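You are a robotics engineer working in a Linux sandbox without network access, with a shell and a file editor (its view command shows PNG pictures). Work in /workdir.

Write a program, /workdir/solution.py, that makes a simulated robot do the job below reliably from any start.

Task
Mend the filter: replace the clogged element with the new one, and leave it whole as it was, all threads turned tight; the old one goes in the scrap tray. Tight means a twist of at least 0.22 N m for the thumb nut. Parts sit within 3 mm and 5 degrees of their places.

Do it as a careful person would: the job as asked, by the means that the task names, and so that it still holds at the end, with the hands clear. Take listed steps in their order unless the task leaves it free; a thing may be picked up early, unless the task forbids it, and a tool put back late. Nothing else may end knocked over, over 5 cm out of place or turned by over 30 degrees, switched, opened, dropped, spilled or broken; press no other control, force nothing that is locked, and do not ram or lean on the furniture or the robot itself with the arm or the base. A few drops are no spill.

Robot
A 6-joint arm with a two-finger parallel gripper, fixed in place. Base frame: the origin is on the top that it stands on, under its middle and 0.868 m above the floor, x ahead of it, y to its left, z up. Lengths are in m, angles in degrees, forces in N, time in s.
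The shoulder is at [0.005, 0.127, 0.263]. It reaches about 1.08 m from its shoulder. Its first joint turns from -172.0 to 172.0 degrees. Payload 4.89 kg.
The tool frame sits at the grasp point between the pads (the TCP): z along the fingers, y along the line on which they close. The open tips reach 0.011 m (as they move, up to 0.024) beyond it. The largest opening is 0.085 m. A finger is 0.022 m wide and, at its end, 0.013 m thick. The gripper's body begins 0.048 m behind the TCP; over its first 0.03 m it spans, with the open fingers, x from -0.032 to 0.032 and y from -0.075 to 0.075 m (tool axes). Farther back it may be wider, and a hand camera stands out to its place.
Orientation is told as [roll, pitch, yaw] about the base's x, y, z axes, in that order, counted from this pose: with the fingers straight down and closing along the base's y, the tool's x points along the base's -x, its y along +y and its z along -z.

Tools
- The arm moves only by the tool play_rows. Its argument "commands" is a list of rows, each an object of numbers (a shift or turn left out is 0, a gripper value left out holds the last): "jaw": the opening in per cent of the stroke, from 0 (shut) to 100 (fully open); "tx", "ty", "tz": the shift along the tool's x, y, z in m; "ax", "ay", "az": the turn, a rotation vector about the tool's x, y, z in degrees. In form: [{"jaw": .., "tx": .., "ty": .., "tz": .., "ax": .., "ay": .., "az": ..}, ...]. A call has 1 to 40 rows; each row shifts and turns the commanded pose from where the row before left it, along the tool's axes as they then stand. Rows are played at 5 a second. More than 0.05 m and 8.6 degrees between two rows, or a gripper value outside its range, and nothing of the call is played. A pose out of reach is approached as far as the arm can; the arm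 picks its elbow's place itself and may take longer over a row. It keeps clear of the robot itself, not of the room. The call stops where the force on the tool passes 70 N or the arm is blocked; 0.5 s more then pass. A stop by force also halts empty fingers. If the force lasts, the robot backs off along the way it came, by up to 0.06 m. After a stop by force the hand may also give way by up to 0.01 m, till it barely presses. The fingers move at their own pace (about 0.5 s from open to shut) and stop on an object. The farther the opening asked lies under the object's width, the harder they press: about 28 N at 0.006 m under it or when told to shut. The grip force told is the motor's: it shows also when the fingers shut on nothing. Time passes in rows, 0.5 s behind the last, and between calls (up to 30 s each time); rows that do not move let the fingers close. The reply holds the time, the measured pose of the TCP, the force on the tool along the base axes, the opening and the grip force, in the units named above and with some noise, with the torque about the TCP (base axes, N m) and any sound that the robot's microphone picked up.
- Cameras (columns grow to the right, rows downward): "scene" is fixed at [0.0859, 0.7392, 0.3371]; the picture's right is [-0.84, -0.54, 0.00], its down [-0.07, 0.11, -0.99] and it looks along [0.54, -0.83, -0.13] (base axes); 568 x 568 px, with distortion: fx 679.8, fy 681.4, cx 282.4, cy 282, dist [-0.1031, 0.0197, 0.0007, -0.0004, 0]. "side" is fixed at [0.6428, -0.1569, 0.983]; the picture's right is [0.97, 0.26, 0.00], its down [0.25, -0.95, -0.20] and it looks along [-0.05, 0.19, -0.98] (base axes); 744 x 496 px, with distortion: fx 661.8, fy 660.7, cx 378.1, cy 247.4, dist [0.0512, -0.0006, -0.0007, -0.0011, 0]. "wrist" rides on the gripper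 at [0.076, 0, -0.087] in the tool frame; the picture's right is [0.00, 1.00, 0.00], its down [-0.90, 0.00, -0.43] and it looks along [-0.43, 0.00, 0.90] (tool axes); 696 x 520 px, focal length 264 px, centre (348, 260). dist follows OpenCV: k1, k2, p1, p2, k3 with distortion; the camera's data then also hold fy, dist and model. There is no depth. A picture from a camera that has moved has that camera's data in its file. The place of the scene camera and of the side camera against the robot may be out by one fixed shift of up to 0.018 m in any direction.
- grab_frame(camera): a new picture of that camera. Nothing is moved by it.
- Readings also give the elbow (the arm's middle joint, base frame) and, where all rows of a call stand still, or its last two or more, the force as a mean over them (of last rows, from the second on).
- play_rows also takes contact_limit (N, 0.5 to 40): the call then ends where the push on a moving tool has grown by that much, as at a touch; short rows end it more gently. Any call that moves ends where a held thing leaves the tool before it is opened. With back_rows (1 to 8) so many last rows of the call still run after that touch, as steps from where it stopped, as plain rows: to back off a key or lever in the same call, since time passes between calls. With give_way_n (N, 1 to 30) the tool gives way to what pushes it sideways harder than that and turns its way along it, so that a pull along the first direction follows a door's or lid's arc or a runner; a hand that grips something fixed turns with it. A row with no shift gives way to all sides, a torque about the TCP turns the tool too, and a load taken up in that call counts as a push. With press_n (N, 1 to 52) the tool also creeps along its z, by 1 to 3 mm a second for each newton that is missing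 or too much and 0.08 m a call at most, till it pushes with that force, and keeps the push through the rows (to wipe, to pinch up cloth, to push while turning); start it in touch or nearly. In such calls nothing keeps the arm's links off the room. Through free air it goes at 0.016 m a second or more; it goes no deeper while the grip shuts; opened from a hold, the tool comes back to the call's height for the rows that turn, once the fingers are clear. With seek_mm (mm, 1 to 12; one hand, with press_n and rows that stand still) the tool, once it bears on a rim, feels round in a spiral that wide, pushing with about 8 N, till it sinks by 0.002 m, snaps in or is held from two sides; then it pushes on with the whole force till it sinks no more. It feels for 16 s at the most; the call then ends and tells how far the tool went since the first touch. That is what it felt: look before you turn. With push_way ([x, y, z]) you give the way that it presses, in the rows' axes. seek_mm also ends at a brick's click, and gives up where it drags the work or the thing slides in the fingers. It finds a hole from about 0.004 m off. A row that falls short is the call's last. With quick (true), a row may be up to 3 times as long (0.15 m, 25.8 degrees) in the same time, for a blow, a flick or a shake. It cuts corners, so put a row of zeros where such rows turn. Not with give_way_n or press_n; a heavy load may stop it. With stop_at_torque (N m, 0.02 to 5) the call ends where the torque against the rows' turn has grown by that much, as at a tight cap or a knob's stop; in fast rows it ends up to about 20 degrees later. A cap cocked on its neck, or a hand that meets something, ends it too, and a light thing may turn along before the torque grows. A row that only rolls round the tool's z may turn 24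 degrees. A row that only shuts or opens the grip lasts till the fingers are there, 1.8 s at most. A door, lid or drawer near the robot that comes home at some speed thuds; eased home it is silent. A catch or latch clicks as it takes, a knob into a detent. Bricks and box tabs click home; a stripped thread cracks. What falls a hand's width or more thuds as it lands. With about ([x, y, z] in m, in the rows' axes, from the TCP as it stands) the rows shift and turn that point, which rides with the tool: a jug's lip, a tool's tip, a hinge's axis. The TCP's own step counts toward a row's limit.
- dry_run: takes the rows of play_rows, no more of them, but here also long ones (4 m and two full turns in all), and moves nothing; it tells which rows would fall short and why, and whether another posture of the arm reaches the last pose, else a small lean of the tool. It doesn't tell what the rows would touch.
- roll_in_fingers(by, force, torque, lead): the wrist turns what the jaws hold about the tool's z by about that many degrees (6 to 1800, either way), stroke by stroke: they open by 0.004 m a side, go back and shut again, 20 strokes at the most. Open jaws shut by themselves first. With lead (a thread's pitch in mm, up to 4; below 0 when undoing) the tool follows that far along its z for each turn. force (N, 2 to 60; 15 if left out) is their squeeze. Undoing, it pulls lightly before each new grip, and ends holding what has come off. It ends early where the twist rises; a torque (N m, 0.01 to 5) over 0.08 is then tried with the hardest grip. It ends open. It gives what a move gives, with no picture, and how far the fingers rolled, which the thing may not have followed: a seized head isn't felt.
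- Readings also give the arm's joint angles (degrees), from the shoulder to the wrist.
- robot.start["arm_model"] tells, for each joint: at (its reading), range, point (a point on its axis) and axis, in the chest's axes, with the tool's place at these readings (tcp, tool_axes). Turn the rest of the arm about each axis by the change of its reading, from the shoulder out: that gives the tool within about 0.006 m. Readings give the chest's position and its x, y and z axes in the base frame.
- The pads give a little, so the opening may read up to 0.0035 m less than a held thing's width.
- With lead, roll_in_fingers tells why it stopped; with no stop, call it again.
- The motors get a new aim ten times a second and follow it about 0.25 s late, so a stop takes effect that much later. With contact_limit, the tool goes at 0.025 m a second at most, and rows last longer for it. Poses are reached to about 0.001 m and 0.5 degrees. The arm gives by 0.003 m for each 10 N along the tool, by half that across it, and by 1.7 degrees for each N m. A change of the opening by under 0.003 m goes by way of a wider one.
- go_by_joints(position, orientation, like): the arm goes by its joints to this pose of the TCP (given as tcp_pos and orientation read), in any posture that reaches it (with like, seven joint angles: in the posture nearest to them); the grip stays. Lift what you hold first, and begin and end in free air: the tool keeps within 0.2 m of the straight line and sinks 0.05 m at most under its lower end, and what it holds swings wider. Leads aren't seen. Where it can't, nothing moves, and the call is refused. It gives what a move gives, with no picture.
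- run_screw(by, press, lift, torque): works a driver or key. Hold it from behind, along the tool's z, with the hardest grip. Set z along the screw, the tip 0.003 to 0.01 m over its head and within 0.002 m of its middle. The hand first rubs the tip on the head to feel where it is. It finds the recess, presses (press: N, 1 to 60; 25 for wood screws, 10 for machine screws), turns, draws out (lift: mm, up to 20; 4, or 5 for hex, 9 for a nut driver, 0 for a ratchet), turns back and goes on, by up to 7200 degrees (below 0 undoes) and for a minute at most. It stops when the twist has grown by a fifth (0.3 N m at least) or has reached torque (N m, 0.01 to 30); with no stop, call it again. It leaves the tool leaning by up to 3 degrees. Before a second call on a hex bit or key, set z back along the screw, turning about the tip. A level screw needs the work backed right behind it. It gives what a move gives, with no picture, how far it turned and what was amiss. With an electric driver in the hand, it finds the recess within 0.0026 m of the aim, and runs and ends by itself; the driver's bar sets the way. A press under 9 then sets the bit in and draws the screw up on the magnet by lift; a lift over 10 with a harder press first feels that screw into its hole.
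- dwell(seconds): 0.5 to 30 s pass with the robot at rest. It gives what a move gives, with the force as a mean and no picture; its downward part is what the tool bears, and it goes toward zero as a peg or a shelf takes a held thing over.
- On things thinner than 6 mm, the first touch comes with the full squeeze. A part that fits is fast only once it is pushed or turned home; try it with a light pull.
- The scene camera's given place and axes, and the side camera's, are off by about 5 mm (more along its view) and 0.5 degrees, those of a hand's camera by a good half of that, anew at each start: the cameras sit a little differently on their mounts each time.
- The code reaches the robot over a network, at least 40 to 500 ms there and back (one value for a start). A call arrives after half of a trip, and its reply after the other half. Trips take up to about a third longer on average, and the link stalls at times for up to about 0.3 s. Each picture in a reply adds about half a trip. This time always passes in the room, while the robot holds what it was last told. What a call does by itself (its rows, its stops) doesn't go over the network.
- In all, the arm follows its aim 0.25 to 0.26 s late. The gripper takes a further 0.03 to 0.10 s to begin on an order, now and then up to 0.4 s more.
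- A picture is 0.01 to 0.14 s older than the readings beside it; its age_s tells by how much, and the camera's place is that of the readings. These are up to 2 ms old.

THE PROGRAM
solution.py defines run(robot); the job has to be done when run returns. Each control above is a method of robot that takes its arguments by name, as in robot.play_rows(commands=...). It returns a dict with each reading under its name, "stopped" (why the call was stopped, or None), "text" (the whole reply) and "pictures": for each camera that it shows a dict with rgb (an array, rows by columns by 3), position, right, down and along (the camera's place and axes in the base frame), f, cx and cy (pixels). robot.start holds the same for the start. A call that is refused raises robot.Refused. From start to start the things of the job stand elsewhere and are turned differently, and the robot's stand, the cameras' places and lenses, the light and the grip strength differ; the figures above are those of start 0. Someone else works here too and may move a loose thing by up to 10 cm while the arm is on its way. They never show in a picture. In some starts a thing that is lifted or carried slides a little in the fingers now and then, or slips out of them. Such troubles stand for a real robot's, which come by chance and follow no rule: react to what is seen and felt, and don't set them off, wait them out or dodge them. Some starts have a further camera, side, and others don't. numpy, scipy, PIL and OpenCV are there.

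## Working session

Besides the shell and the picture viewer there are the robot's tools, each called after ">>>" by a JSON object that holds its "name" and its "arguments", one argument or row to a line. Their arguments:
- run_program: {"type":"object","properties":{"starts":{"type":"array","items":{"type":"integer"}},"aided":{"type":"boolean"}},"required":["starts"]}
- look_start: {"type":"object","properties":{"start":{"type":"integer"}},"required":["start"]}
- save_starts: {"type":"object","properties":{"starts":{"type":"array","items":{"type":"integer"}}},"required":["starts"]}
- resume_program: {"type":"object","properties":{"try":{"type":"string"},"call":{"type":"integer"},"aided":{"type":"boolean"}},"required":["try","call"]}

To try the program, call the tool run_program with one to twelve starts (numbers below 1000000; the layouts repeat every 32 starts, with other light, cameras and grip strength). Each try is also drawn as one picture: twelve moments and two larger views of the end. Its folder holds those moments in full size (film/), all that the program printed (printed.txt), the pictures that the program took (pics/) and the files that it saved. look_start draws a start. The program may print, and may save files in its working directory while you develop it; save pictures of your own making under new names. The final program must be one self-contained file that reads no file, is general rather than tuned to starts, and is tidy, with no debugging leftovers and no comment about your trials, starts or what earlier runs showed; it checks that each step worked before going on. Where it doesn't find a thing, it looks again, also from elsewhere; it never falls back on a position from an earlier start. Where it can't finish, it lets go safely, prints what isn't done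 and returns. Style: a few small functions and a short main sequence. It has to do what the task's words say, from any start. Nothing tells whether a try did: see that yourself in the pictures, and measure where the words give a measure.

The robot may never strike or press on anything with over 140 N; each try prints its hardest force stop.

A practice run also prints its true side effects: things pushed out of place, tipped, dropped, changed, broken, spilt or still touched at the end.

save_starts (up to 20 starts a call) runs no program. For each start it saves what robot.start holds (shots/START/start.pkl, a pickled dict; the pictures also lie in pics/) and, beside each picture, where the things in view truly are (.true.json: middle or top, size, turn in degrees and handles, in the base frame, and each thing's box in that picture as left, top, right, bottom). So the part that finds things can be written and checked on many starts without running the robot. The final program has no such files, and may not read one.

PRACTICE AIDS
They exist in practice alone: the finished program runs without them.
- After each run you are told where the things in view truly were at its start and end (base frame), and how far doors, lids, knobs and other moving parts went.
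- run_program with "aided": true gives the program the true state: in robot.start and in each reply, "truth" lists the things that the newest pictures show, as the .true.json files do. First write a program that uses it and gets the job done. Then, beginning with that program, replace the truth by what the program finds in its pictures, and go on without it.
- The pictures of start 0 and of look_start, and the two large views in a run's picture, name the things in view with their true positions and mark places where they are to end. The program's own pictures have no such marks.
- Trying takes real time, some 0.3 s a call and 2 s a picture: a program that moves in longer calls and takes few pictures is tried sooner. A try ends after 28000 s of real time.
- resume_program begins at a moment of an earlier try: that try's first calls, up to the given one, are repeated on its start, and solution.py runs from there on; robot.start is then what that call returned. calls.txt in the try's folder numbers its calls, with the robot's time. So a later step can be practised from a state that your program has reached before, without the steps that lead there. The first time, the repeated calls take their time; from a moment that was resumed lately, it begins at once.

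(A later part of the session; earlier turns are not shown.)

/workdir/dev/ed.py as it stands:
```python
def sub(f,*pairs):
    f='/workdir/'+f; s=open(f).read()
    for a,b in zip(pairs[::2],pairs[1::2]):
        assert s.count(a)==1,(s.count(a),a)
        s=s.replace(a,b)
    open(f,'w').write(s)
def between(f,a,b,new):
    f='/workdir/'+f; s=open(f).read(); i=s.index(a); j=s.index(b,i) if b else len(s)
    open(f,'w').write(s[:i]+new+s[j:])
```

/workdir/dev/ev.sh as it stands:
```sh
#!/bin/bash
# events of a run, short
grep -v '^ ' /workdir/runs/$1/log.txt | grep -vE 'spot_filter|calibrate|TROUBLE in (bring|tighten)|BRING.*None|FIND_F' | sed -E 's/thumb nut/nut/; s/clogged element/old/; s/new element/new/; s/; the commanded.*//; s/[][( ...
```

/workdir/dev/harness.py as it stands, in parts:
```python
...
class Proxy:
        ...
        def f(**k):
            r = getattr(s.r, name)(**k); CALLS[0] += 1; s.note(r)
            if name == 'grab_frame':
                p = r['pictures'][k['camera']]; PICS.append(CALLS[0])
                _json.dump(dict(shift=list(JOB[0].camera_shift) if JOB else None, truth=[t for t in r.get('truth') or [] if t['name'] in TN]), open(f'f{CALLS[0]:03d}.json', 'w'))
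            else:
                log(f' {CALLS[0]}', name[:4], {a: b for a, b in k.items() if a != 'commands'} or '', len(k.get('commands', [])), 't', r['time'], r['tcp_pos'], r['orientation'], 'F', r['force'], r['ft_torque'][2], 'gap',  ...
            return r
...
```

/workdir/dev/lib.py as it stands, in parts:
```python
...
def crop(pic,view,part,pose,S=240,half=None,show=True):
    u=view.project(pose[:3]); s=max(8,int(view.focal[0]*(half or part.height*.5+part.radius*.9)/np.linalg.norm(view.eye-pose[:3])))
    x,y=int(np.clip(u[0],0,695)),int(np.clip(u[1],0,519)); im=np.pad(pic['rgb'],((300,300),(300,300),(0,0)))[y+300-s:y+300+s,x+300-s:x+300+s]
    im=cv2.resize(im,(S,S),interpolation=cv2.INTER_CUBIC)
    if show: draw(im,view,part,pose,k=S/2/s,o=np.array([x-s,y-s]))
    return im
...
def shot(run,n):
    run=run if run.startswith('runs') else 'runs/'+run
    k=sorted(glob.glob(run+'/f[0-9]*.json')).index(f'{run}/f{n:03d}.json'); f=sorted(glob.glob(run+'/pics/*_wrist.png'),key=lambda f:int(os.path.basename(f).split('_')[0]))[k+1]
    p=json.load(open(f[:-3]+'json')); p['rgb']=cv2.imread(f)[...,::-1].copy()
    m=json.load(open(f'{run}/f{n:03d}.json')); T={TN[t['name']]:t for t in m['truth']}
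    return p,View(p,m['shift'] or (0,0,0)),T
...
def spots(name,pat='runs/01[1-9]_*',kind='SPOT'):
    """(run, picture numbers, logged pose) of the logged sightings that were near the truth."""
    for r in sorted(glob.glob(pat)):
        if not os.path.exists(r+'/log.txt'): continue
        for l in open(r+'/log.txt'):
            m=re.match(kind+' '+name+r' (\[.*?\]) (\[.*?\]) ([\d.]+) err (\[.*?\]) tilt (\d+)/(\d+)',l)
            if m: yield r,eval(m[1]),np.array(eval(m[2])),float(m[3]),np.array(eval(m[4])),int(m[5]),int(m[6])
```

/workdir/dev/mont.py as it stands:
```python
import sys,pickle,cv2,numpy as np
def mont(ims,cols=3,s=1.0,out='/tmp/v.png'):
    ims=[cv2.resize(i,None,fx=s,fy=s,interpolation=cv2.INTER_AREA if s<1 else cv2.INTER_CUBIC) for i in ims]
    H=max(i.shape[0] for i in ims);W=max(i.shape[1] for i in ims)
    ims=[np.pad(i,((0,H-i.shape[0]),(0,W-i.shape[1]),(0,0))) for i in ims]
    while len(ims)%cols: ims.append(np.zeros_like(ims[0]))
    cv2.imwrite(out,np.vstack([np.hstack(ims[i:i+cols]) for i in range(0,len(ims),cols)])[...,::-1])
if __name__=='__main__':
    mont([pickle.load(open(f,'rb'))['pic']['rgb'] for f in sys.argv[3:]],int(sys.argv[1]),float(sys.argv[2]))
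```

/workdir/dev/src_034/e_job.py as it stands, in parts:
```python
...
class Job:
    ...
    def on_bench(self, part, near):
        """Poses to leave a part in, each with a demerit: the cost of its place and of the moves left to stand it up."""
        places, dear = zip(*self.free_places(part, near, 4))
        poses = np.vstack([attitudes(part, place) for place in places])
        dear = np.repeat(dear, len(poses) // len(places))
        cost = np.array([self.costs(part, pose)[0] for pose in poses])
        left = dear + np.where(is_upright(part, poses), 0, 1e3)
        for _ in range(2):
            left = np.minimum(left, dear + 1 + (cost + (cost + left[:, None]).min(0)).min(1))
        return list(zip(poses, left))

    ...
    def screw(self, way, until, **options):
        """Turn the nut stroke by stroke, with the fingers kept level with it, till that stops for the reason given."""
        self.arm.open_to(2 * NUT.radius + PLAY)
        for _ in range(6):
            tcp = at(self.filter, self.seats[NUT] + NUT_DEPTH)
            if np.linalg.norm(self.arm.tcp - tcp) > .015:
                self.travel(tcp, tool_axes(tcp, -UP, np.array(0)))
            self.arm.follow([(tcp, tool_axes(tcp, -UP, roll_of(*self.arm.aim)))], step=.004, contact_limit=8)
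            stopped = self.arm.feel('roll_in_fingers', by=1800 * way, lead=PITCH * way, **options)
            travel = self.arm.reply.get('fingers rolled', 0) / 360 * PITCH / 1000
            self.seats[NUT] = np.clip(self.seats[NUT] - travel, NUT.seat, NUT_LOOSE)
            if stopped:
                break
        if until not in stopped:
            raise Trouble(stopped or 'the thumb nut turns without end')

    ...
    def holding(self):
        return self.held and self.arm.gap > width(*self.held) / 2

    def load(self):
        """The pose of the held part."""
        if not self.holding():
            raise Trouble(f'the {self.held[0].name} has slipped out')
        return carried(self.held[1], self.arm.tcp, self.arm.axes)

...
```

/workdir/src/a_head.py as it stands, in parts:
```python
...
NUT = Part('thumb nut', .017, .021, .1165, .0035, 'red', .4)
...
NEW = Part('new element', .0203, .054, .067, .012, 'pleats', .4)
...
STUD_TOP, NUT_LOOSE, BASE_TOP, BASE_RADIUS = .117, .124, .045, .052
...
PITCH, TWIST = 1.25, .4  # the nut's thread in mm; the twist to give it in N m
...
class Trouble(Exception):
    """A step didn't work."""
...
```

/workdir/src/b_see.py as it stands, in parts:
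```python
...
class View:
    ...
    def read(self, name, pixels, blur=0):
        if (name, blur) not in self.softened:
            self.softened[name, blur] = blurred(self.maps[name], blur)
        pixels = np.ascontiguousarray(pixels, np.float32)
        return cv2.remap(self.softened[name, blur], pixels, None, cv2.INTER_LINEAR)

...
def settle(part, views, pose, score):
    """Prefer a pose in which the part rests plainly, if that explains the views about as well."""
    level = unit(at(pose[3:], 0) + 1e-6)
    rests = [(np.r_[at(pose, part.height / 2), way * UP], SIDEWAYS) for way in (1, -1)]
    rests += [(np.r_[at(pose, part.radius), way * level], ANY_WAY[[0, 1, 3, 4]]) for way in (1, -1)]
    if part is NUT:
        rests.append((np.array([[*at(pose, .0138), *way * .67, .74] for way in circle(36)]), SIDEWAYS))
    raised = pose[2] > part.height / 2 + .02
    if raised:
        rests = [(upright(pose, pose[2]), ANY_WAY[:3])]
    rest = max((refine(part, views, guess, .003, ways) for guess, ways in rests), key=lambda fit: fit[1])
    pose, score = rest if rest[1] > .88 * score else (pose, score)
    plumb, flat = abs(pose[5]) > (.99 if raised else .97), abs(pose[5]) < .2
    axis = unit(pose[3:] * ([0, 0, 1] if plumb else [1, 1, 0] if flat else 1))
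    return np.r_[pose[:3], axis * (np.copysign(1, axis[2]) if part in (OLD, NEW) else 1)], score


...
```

```bash
cd /workdir; for s in 184 185 194 195 196 197; do echo == $s; dev/ev.sh 037_start$s | grep -E "DROPP|has_slid|SLID|TROUB" | sed 's/FIT has_slid//' | awk '/^ /{ if (n++%2==0) {a=$0; next} else {split(a,x," err "); split($0,y," "); print a " | " y[6] " " y[8] " " y[9] " " y[10] " " y[12]; next}} {print}'; done | cut -c1-110; tail -12 runs/037_start184/log.txt | cut -c1-170; grep -B8 -A3 -m1 "stuck" runs/037_start185/log.txt | cut -c1-200
```

```text
== 184
 nut 31 0 0 4.0 .61 err 0 0 -.4 tilt 0/0 | .61 -.1 0 -.4 1/0
DROPPED travel 7 .482 .025 .152
TROUBLE in put the held thing left the tool
 old 78 0 0 -.9 .43 err 1.8 -.3 -.5 tilt 0/0 | .53 .2 .1 1.4 4/0
DROPPED travel 6 .553 -.023 .226
TROUBLE in put the held thing left the tool
 new 122 0 0 -4.3 .42 err .7 -1.3 -2.6 tilt 90/90 | .34 8.3 -9.1 -28.0 87/90
SLID .012 0 .023 -1.0 0 -.0
 new 140 0 0 -4.5 .25 err 0 .7 -3.4 tilt 0/179 | .28 2.6 -9.2 -4.3 26/179
 new 158 0 0 .3 .82 err .2 -.3 1.2 tilt 0/180 | .91 1.1 -.5 1.0 2/180
 bowl 181 0 0 -1.2 .74 err 87.5 -41.9 162.2 tilt 0/0 | .79 88.5 -42.1 161.1 0/0
 nut 204 0 0 .3 .66 err 88.1 57.6 138.8 tilt 0/0 | .73 86.1 58.1 141.1 3/0
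== 185
 nut 31 0 0 3.4 .63 err -.8 -.4 1.2 tilt 0/1 | .64 -.4 -.5 .4 1/1
DROPPED travel 3 .651 .02 .192
TROUBLE in put the held thing left the tool
 bowl 77 0 0 2.1 .54 err .5 -.2 -1.9 tilt 0/2 | .73 .5 -.3 -1.9 2/2
TROUBLE in put the old is stuck on the filter
DROPPED travel 8 .767 .088 .143
TROUBLE in put the held thing left the tool
TROUBLE in pick the old has moved
 new 160 0 0 .9 .86 err -.1 -.4 .3 tilt 0/0 | .92 1.8 -.4 -.3 3/0
 bowl 183 0 0 -1.4 .84 err -.4 -.8 -2.0 tilt 0/0 | .84 -.2 -.8 -2.2 0/0
 nut 206 0 0 1.5 .67 err -.4 -.3 .1 tilt 0/0 | .69 -.6 -.3 .1 2/0
== 194
 nut 31 0 0 1.5 .58 err 1.1 -.3 -.9 tilt 0/0 | .6 .5 -.1 .1 1/0
DROPPED travel 2 .594 -.02 .216
TROUBLE in put the held thing left the tool
 bowl 73 0 0 -2.0 .7 err .1 -.4 -1.9 tilt 0/0 | .95 -.8 1.2 -.1 2/0
DROPPED travel 1 .71 .038 .203
TROUBLE in put the held thing left the tool
 old 117 0 0 -.3 .22 err .4 -.1 -.3 tilt 0/0 | .49 4.0 -.1 -3.3 1/0
SLID -.003 0 .028 .019 0 -1.0
 new 141 0 0 -.1 .66 err .7 -.7 -.3 tilt 0/0 | .71 -.8 -.3 1.7 0/0
 bowl 164 0 0 1.4 .62 err -1.0 .3 .9 tilt 0/0 | .63 -.7 .3 .5 0/0
 nut 187 0 0 -.1 .61 err 1.7 -.1 -.1 tilt 0/1 | .67 -1.0 .6 3.1 5/1
== 195
 nut 31 0 0 1.5 .59 err .2 -1.0 -.6 tilt 0/1 | .59 -.2 -.9 -.1 0/1
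DROPPED travel 5 .476 -.103 .142
TROUBLE in put the held thing left the tool
 old 78 0 0 -1.6 .45 err 1.7 .3 -1.0 tilt 0/0 | .61 .4 .7 .5 2/0
 new 101 0 0 0 .86 err -1.2 .2 -.2 tilt 0/0 | .88 -1.6 .3 0 0/0
 bowl 124 0 0 -1.5 .76 err -3.1 0 -1.0 tilt 0/0 | .78 -2.4 -.2 -1.7 0/0
DROPPED travel 4 .474 -.101 .077
TROUBLE in put the held thing left the tool
 nut 171 0 0 -1.6 .49 err -.2 .1 -.2 tilt 90/90 | .52 -.2 2.8 .1 88/90
SLID -.005 0 .018 -.766 0 .643
 nut 189 0 0 1.2 .36 err .2 -2.3 .3 tilt 0/0 | .59 .2 .4 -.3 7/0
 nut 207 0 0 -.1 .7 err .8 -.5 .4 tilt 0/1 | .71 -.2 -.3 1.5 4/1
== 196
 nut 31 0 0 1.5 .59 err -.3 -1.6 .8 tilt 0/0 | .61 -.6 -1.5 1.0 2/0
 bowl 52 0 0 -2.6 .69 err .8 .2 -3.4 tilt 0/0 | .7 1.1 .2 -3.7 0/0
SLID 0 0 .028 0 0 -1.0
 old 75 0 0 -.2 .21 err .8 .9 .4 tilt 0/0 | .48 3.8 .1 -2.1 1/0
SLID -.002 0 .024 .012 0 -1.0
DROPPED travel 1 .456 -.038 .175
TROUBLE in put the held thing left the tool
DROPPED travel 7 .56 -.021 .226
TROUBLE in put the held thing left the tool
 new 143 0 0 -.4 .29 err -.1 -.5 -1.7 tilt 0/10 | .98 1.3 -.9 -.6 12/10
 bowl 166 0 0 .3 .64 err -.4 1.8 .5 tilt 0/0 | .78 1.3 1.3 -2.8 0/0
 nut 189 0 0 -.3 .68 err 1.5 .5 -1.2 tilt 0/1 | .71 .3 .8 .1 4/1
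== 197
 nut 31 0 0 1.5 .57 err .5 1.2 -.1 tilt 0/1 | .6 .1 2.8 1.9 5/1
 bowl 52 0 0 0 .66 err -.2 .7 .9 tilt 0/0 | .82 .5 -.6 -2.5 0/0
DROPPED travel 8 .597 -.618 .138
TROUBLE in put the held thing left the tool
 old 96 0 0 -.5 .3 err .9 .5 .9 tilt 0/0 | .6 2.1 -1.6 -1.4 0/0
SLID -.001 0 .028 .004 0 -1.0
DROPPED travel 3 .536 -.496 .181
TROUBLE in put the held thing left the tool
 new 142 0 0 -.2 .89 err 1.1 -.9 -1.9 tilt 0/0 | .98 1.4 -1.4 -1.7 1/0
 bowl 165 0 0 .9 .7 err -.6 1.6 .8 tilt 0/0 | .81 -.1 .8 -1.7 0/0
 nut 188 0 0 .4 .6 err 1.3 -.1 1.3 tilt 0/1 | .66 .4 1.3 2.9 3/1
 224 play  1 t 904.3 [0.5997, -0.0139, 0.1513] [0.4, -0.3, 4.4] F [0.4, 0.4, 0.2] 0.02 gap 0.0731 j [-16.1, 19.1, -20.5]   
 225 play  2 t 905.6 [0.5997, -0.0139, 0.1512] [0.4, -0.3, 4.4] F [0.9, -0.2, 0.0] -0.03 gap 0.0853 j [-16.1, 19.1, -20.5]   
 226 play  10 t 908.4 [0.5817, -0.0519, 0.2337] [0.0, 0.0, 64.2] F [-0.5, 0.3, 0.6] -0.05 gap 0.0853 j [-20.4, 10.2, -84.7]   
 228 play  24 t 914.4 [0.6131, 0.0161, 0.2371] [-3.4, 4.2, -98.3] F [0.0, 0.4, -0.5] 0.01 gap 0.0853 j [-14.1, 14.3, 83.9]   
SPOT thumb nut [227, 229] [0.6, -0.014, 0.12, 0.0, 0.0, 1.0] 0.97 err [87.0, 57.6, 108.8] tilt 0/0 4s
TIGHTEN True
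 230 play  8 t 921.4 [0.7638, 0.0282, 0.1542] [-0.2, -0.1, -92.2] F [0.2, 0.9, -0.6] -0.01 gap 0.0853 j [-8.7, 37.4, 83.4]   
 232 play  24 t 927.4 [0.7475, -0.0501, 0.141] [0.1, -0.1, 68.1] F [0.8, -0.1, 1.2] 0.01 gap 0.0853 j [-15.3, 36.6, -83.4]   
SPOT clogged element [231, 233] [0.764, -0.013, 0.03, -0.0, 0.0, 1.0] 0.67 err [1.4, -0.8, -1.3] tilt 0/0 4s
BRING ('clogged element', 'tray', True)
 235 play  2 t 933.7 [0.7476, -0.05, 0.1411] [0.1, 0.2, 67.9] F [-0.2, 0.3, 0.4] -0.03 gap 0.0853 j [-15.3, 36.6, -83.3]   
 236 play  1 t 934.7 [0.748, -0.0495, 0.1615] [0.1, 0.1, 67.9] F [0.7, -0.2, 0.0] -0.02 gap 0.0853 j [-15.3, 35.1, -83.3]   
SPOT clogged element [88, 90] [0.6, 0.086, 0.066, 0.0, 0.0, 1.0] 0.68 err [-0.2, 0.9, -1.2] tilt 0/0 4s
 92 play  2 t 418.1 [0.607, 0.1256, 0.1765] [-5.1, 0.3, -85.0] F [-0.1, 0.2, -0.8] 0.03 gap 0.0632 j [-0.8, 21.0, 84.2]   
 93 play  13 t 421.3 [0.601, 0.0861, 0.1276] [0.0, 0.1, 0.0] F [0.0, 0.2, 0.5] -0.02 gap 0.0632 j [-5.1, 22.5, -5.1]   
 94 play  1 t 422.1 [0.601, 0.0862, 0.1275] [-0.1, 0.2, -0.3] F [0.3, 0.4, 0.7] -0.01 gap 0.0632 j [-5.1, 22.5, -5.0]   
 95 play {'contact_limit': 5} 10 t 424.7 [0.6013, 0.0846, 0.0888] [-0.1, 0.2, -0.3] F [-1.0, -0.4, 0.0] 0.02 gap 0.0632 j [-5.2, 26.9, -5.0]   
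 96 play  2 t 426.5 [0.6014, 0.0846, 0.0891] [0.0, 0.2, -0.3] F [0.0, 0.0, 0.7] 0.01 gap 0.0394 j [-5.2, 26.9, -5.0]   
PICK ('clogged element', [0.0, 0.2, -0.3], 'hold', [0.0, 0.0, 0.022, 0.0, 0.0, -1.0], 'err [1.0, -0.4, 0.3] tilt 0/0')
 97 play {'contact_limit': 20} 24 t 429.3 [0.6025, 0.0855, 0.1266] [-0.1, 0.1, -0.3] F [-0.8, -1.0, 0.0] 0.05 gap 0.0073 j [-5.2, 22.7, -5.0]   stopped in row 11: the force on the tool changed by as m
TROUBLE in put the clogged element is stuck on the filter
TROUBLE in bring the clogged element is stuck on the filter
 98 play  2 t 430.7 [0.6025, 0.0855, 0.1266] [-0.1, 0.1, -0.3] F [-0.2, -0.2, -0.1] 0.04 gap 0.0624 j [-5.2, 22.7, -5.0]   
 99 play  1 t 431.5 [0.5996, 0.0859, 0.1502] [-0.1, 0.1, -0.3] F [-0.1, 0.1, 0.1] 0.01 gap 0.0624 j [-5.2, 20.1, -5.0]   
```

View /workdir/runs/037_start184/film.png

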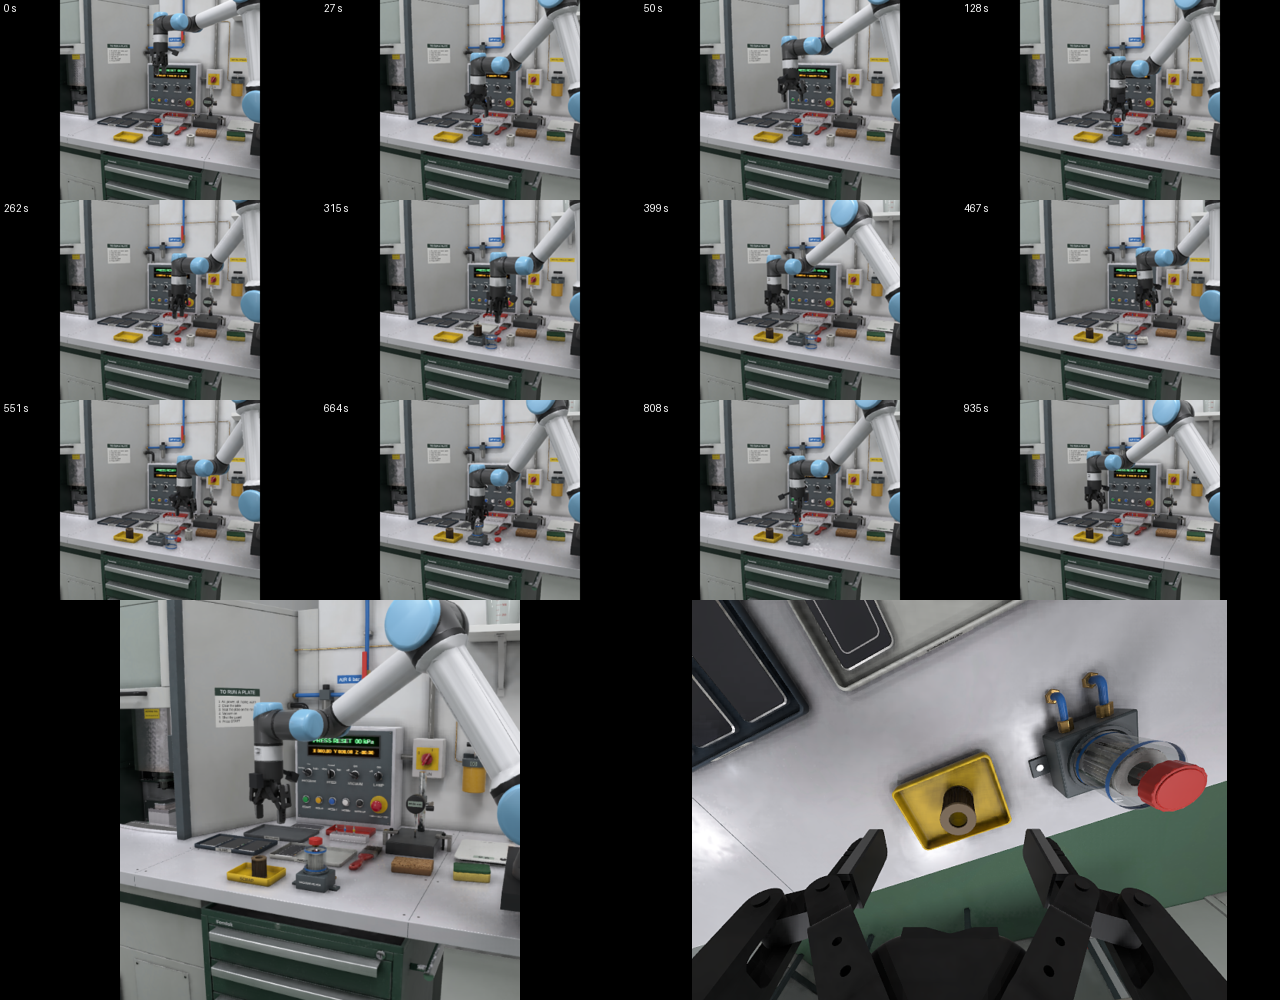

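```bash
cd /workdir; dev/ev.sh 037_start184 | tail -32; grep " roll " runs/037_start184/log.txt | cut -c1-220; for f in runs/037_start184/f1[5-9]*.json runs/037_start184/f2*.json; do python -c "
import json,sys
d=json.load(open('$f')); print('$f'[-8:-5],[(t['name'][:5],t.get('centre'),t.get('tilt')) for t in d['truth']])"; done | cut -c1-200
```

```text
SPOT new 147 149 .473 -.129 .029 0 0 1.0 .93 err -.5 -.8 1.6 tilt 0/180 8s
FIT pick new 152 .3 0 0 .85 err -.2 -.8 0 tilt 0/180
FIT centre_hold new 156 -.7 .4 0 .65 err 0 .5 .3 tilt 0/180
PICK new 0 .4 -30.0 hold 0 0 .022 0 0 -1.0 err 0 .5 .3 tilt 0/180
FIT has_slid new 158 0 0 .3 .82 err .2 -.3 1.2 tilt 0/180
FIT has_slid new 158 .9 -.2 .1 .91 err 1.1 -.5 1.0 tilt 2/180
PUT .601 -.016 .068 -.007 -.014 1.0 .9 -.3 -14.6
SPOT new 166 168 .6 -.016 .068 0 0 1.0 .78 err .2 .5 1.1 tilt 0/179 9s
BRING new filter True
SPOT bowl 170 172 .513 .025 .033 0 0 1.0 .81 err .9 .1 0 tilt 0/0 7s
FIT pick bowl 175 .4 -1.4 0 .84 err 1.3 -1.3 0 tilt 0/0
FIT centre_hold bowl 179 -1.8 .5 0 .77 err -.6 -1.2 .4 tilt 0/0
PICK bowl -.2 0 -14.8 hold .002 0 .023 0 0 -1.0 err -.6 -1.2 .4 tilt 0/0
FIT has_slid bowl 181 0 0 -1.2 .74 err 87.5 -41.9 162.2 tilt 0/0
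FIT has_slid bowl 181 1.0 -.3 -2.3 .79 err 88.5 -42.1 161.1 tilt 0/0
PUT .6 -.014 .074 .002 .001 1.0 0 .1 -17.9
SPOT bowl 189 191 .601 -.015 .073 0 0 1.0 .48 err 88.6 -39.9 40.2 tilt 0/0 6s
BRING bowl filter True
SPOT nut 193 195 .514 -.073 .01 0 0 1.0 .91 err .7 -.9 -.5 tilt 0/0 9s
FIT pick nut 198 .5 .3 0 .92 err 1.3 -.6 -.5 tilt 0/0
FIT centre_hold nut 202 -2.6 .7 0 .64 err -.9 1.4 -.3 tilt 0/0
PICK nut .1 -.1 -15.1 hold .002 0 .016 0 0 -1.0 err -.9 1.4 -.3 tilt 0/0
FIT has_slid nut 204 0 0 .3 .66 err 88.1 57.6 138.8 tilt 0/0
FIT has_slid nut 204 -2.1 .6 2.6 .73 err 86.1 58.1 141.1 tilt 3/0
PUT .6 -.015 .125 -.002 .006 1.0 -.3 -.3 -15.1
TIGHTEN False
SPOT nut 212 214 .601 -.014 .122 0 0 1.0 .99 err 87.6 57.6 110.8 tilt 0/0 6s
BRING nut filter True
SPOT nut 227 229 .6 -.014 .12 0 0 1.0 .97 err 87.0 57.6 108.8 tilt 0/0 4s
TIGHTEN True
SPOT old 231 233 .764 -.013 .03 0 0 1.0 .67 err 1.4 -.8 -1.3 tilt 0/0 4s
BRING old tray True
 24 roll {'by': -1800, 'lead': -1.25, 'force': 25} 0 t 127.5 [0.5998, -0.0155, 0.1365] [-0.4, -0.5, 133.7] F [0.4, 0.0, 0.2] 0.03 gap 0.0517 j [-16.2, 20.8, -149.8]  -870.0 
 26 roll {'by': -1800, 'lead': -1.25, 'force': 25} 0 t 201.8 [0.6001, -0.0157, 0.1402] [-0.4, 0.3, 133.8] F [-0.6, -0.5, 0.6] 0.02 gap 0.051 j [-16.1, 20.4, -150.0]  -900.0 
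 28 roll {'by': -1800, 'lead': -1.25, 'force': 25} 0 t 247.1 [0.5998, -0.0148, 0.1444] [0.5, 0.1, 133.8] F [-0.6, -0.1, -0.5] -0.02 gap 0.0351 j [-15.8, 20.2, -149.6]  -540.0 it has come off its thread and is still held
 218 roll {'by': 1800, 'lead': 1.25, 'force': 20, 'torque': 0.4} 0 t 807.5 [0.5995, -0.0147, 0.1388] [0.9, -0.5, -165.8] F [1.1, -0.7, -0.2] -0.02 gap 0.0518 j [-15.5, 20.7, 150.3]  1050.0 
 220 roll {'by': 1800, 'lead': 1.25, 'force': 20, 'torque': 0.4} 0 t 867.7 [0.5992, -0.0151, 0.1328] [0.9, 0.1, -166.4] F [-0.7, 0.6, -0.9] -0.04 gap 0.051 j [-15.7, 21.1, 150.7]  900.0 
 222 roll {'by': 1800, 'lead': 1.25, 'force': 20, 'torque': 0.4} 0 t 902.0 [0.5996, -0.0146, 0.1326] [0.4, -0.3, 4.4] F [0.4, 0.2, -0.4] -0.01 gap 0.051 j [-16.1, 21.2, -20.5]  215.0 the twist at the wrist rose to the to
152 []
156 [('eleme', [0.472, -0.129, 0.027], 180), ('filte', [0.512, 0.025, 0.033], 0), ('thumb', [0.513, -0.072, 0.011], 0), ('clogg', [0.763, -0.012, 0.031], 0)]
158 [('eleme', [0.598, -0.015, 0.183], 180), ('filte', [0.512, 0.025, 0.033], 0), ('thumb', [0.513, -0.072, 0.011], 0), ('clogg', [0.763, -0.012, 0.031], 0)]
166 []
168 []
170 []
172 []
175 []
179 []
181 []
189 []
191 []
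193 []
195 []
198 []
202 []
204 []
212 []
214 []
227 []
229 []
231 []
233 []
234 []
```

```bash
cd /workdir; cat > dev/t43.py <<'EOF'
exec(open('dev/lib.py').read())
r='037_start184'; ims=[]
ns=[int(f[-8:-5]) for f in sorted(glob.glob(f'runs/{r}/f[0-9]*.json'))]
L=list(spots('new element','runs/'+r))
for run,nn,pose,s,err,t1,t2 in L:
    print(nn,t2)
    for n in nn:
        p,v,T=shot(r,n); ims.append(crop(p,v,NEW,pose,S=260,show=False))
ims=ims[2:]; ims+= [ims[0]*0]*(-len(ims)%5)
cv2.imwrite('dev/o.png',np.vstack([np.hstack(ims[i:i+5]) for i in range(0,len(ims),5)])[...,::-1])
EOF
python dev/t43.py
```

```text
[14, 16] 0
[90, 92] 0
[108, 110] 90
[112, 114] 90
[130, 132] 90
[147, 149] 180
[166, 168] 179
```

View /workdir/dev/o.png

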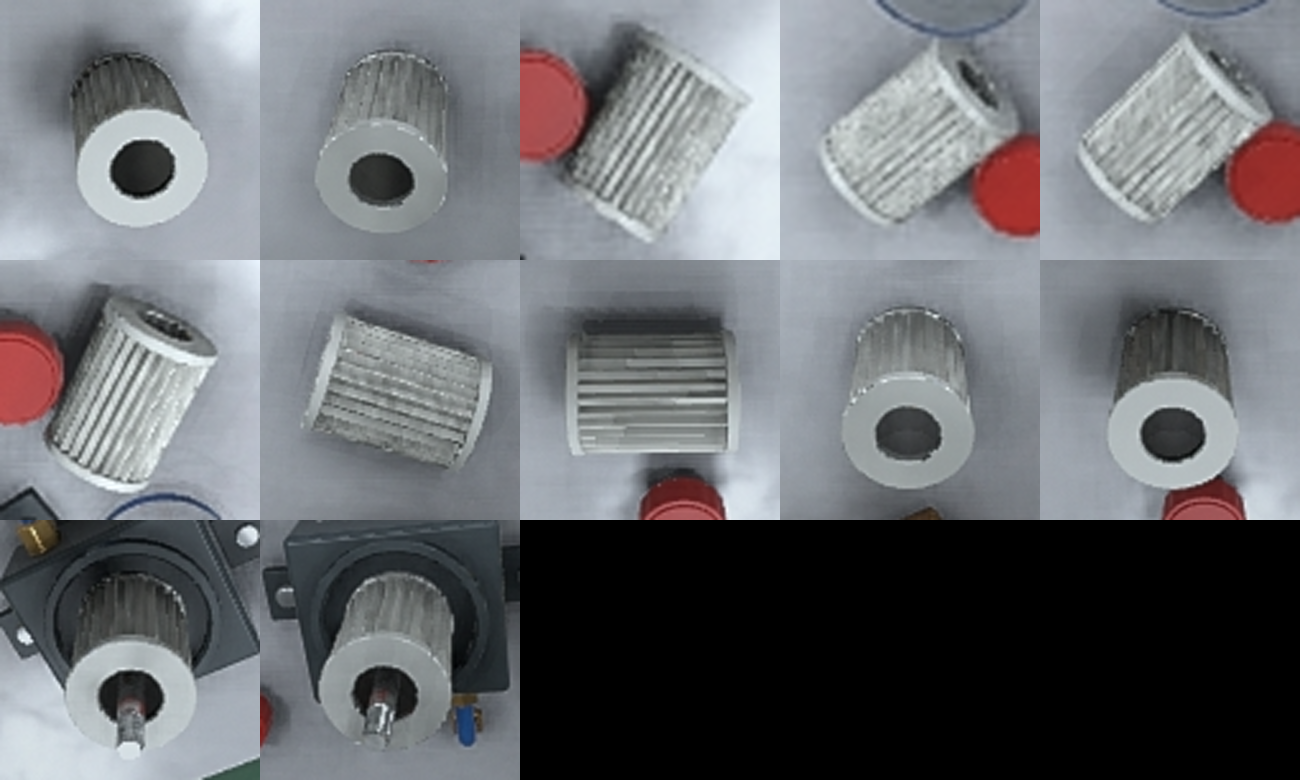

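```bash
cd /workdir; cat > dev/e1.py <<'EOF'
exec(open('dev/ed.py').read())
sub('src/e_job.py',
'''    def load(self):
        """The pose of the held part."""
        if not self.holding():
            raise Trouble(f'the {self.held[0].name} has slipped out')
''','''    def check_grip(self):
        if not self.holding():
            raise Trouble(f'the {self.held[0].name} has slipped out')

    def load(self):
        """The pose of the held part."""
        self.check_grip()
''',
'''            if part is NUT:
                self.seats[NUT] = NUT_LOOSE - PITCH / 1000  # its thread has caught
            raise''','''            if part is NUT:
                self.seats[NUT] = NUT_LOOSE - PITCH / 1000  # its thread may have caught
            self.check_grip()
            raise''',
'''"""Poses to leave a part in, each with a demerit: the cost of its place and of the moves left to stand it up."""''',
'''"""Poses to leave a part in, each with the cost of its place and of the moves left to stand it up."""''',
'''"""Turn the nut stroke by stroke, with the fingers kept level with it, till that stops for the reason given."""''',
'''"""Turn the nut stroke by stroke, with the fingers level with it, till that stops for the reason given."""''')
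EOF
python dev/e1.py; dev/build.sh dev/harness.py
```

```text
1063 solution.py
```

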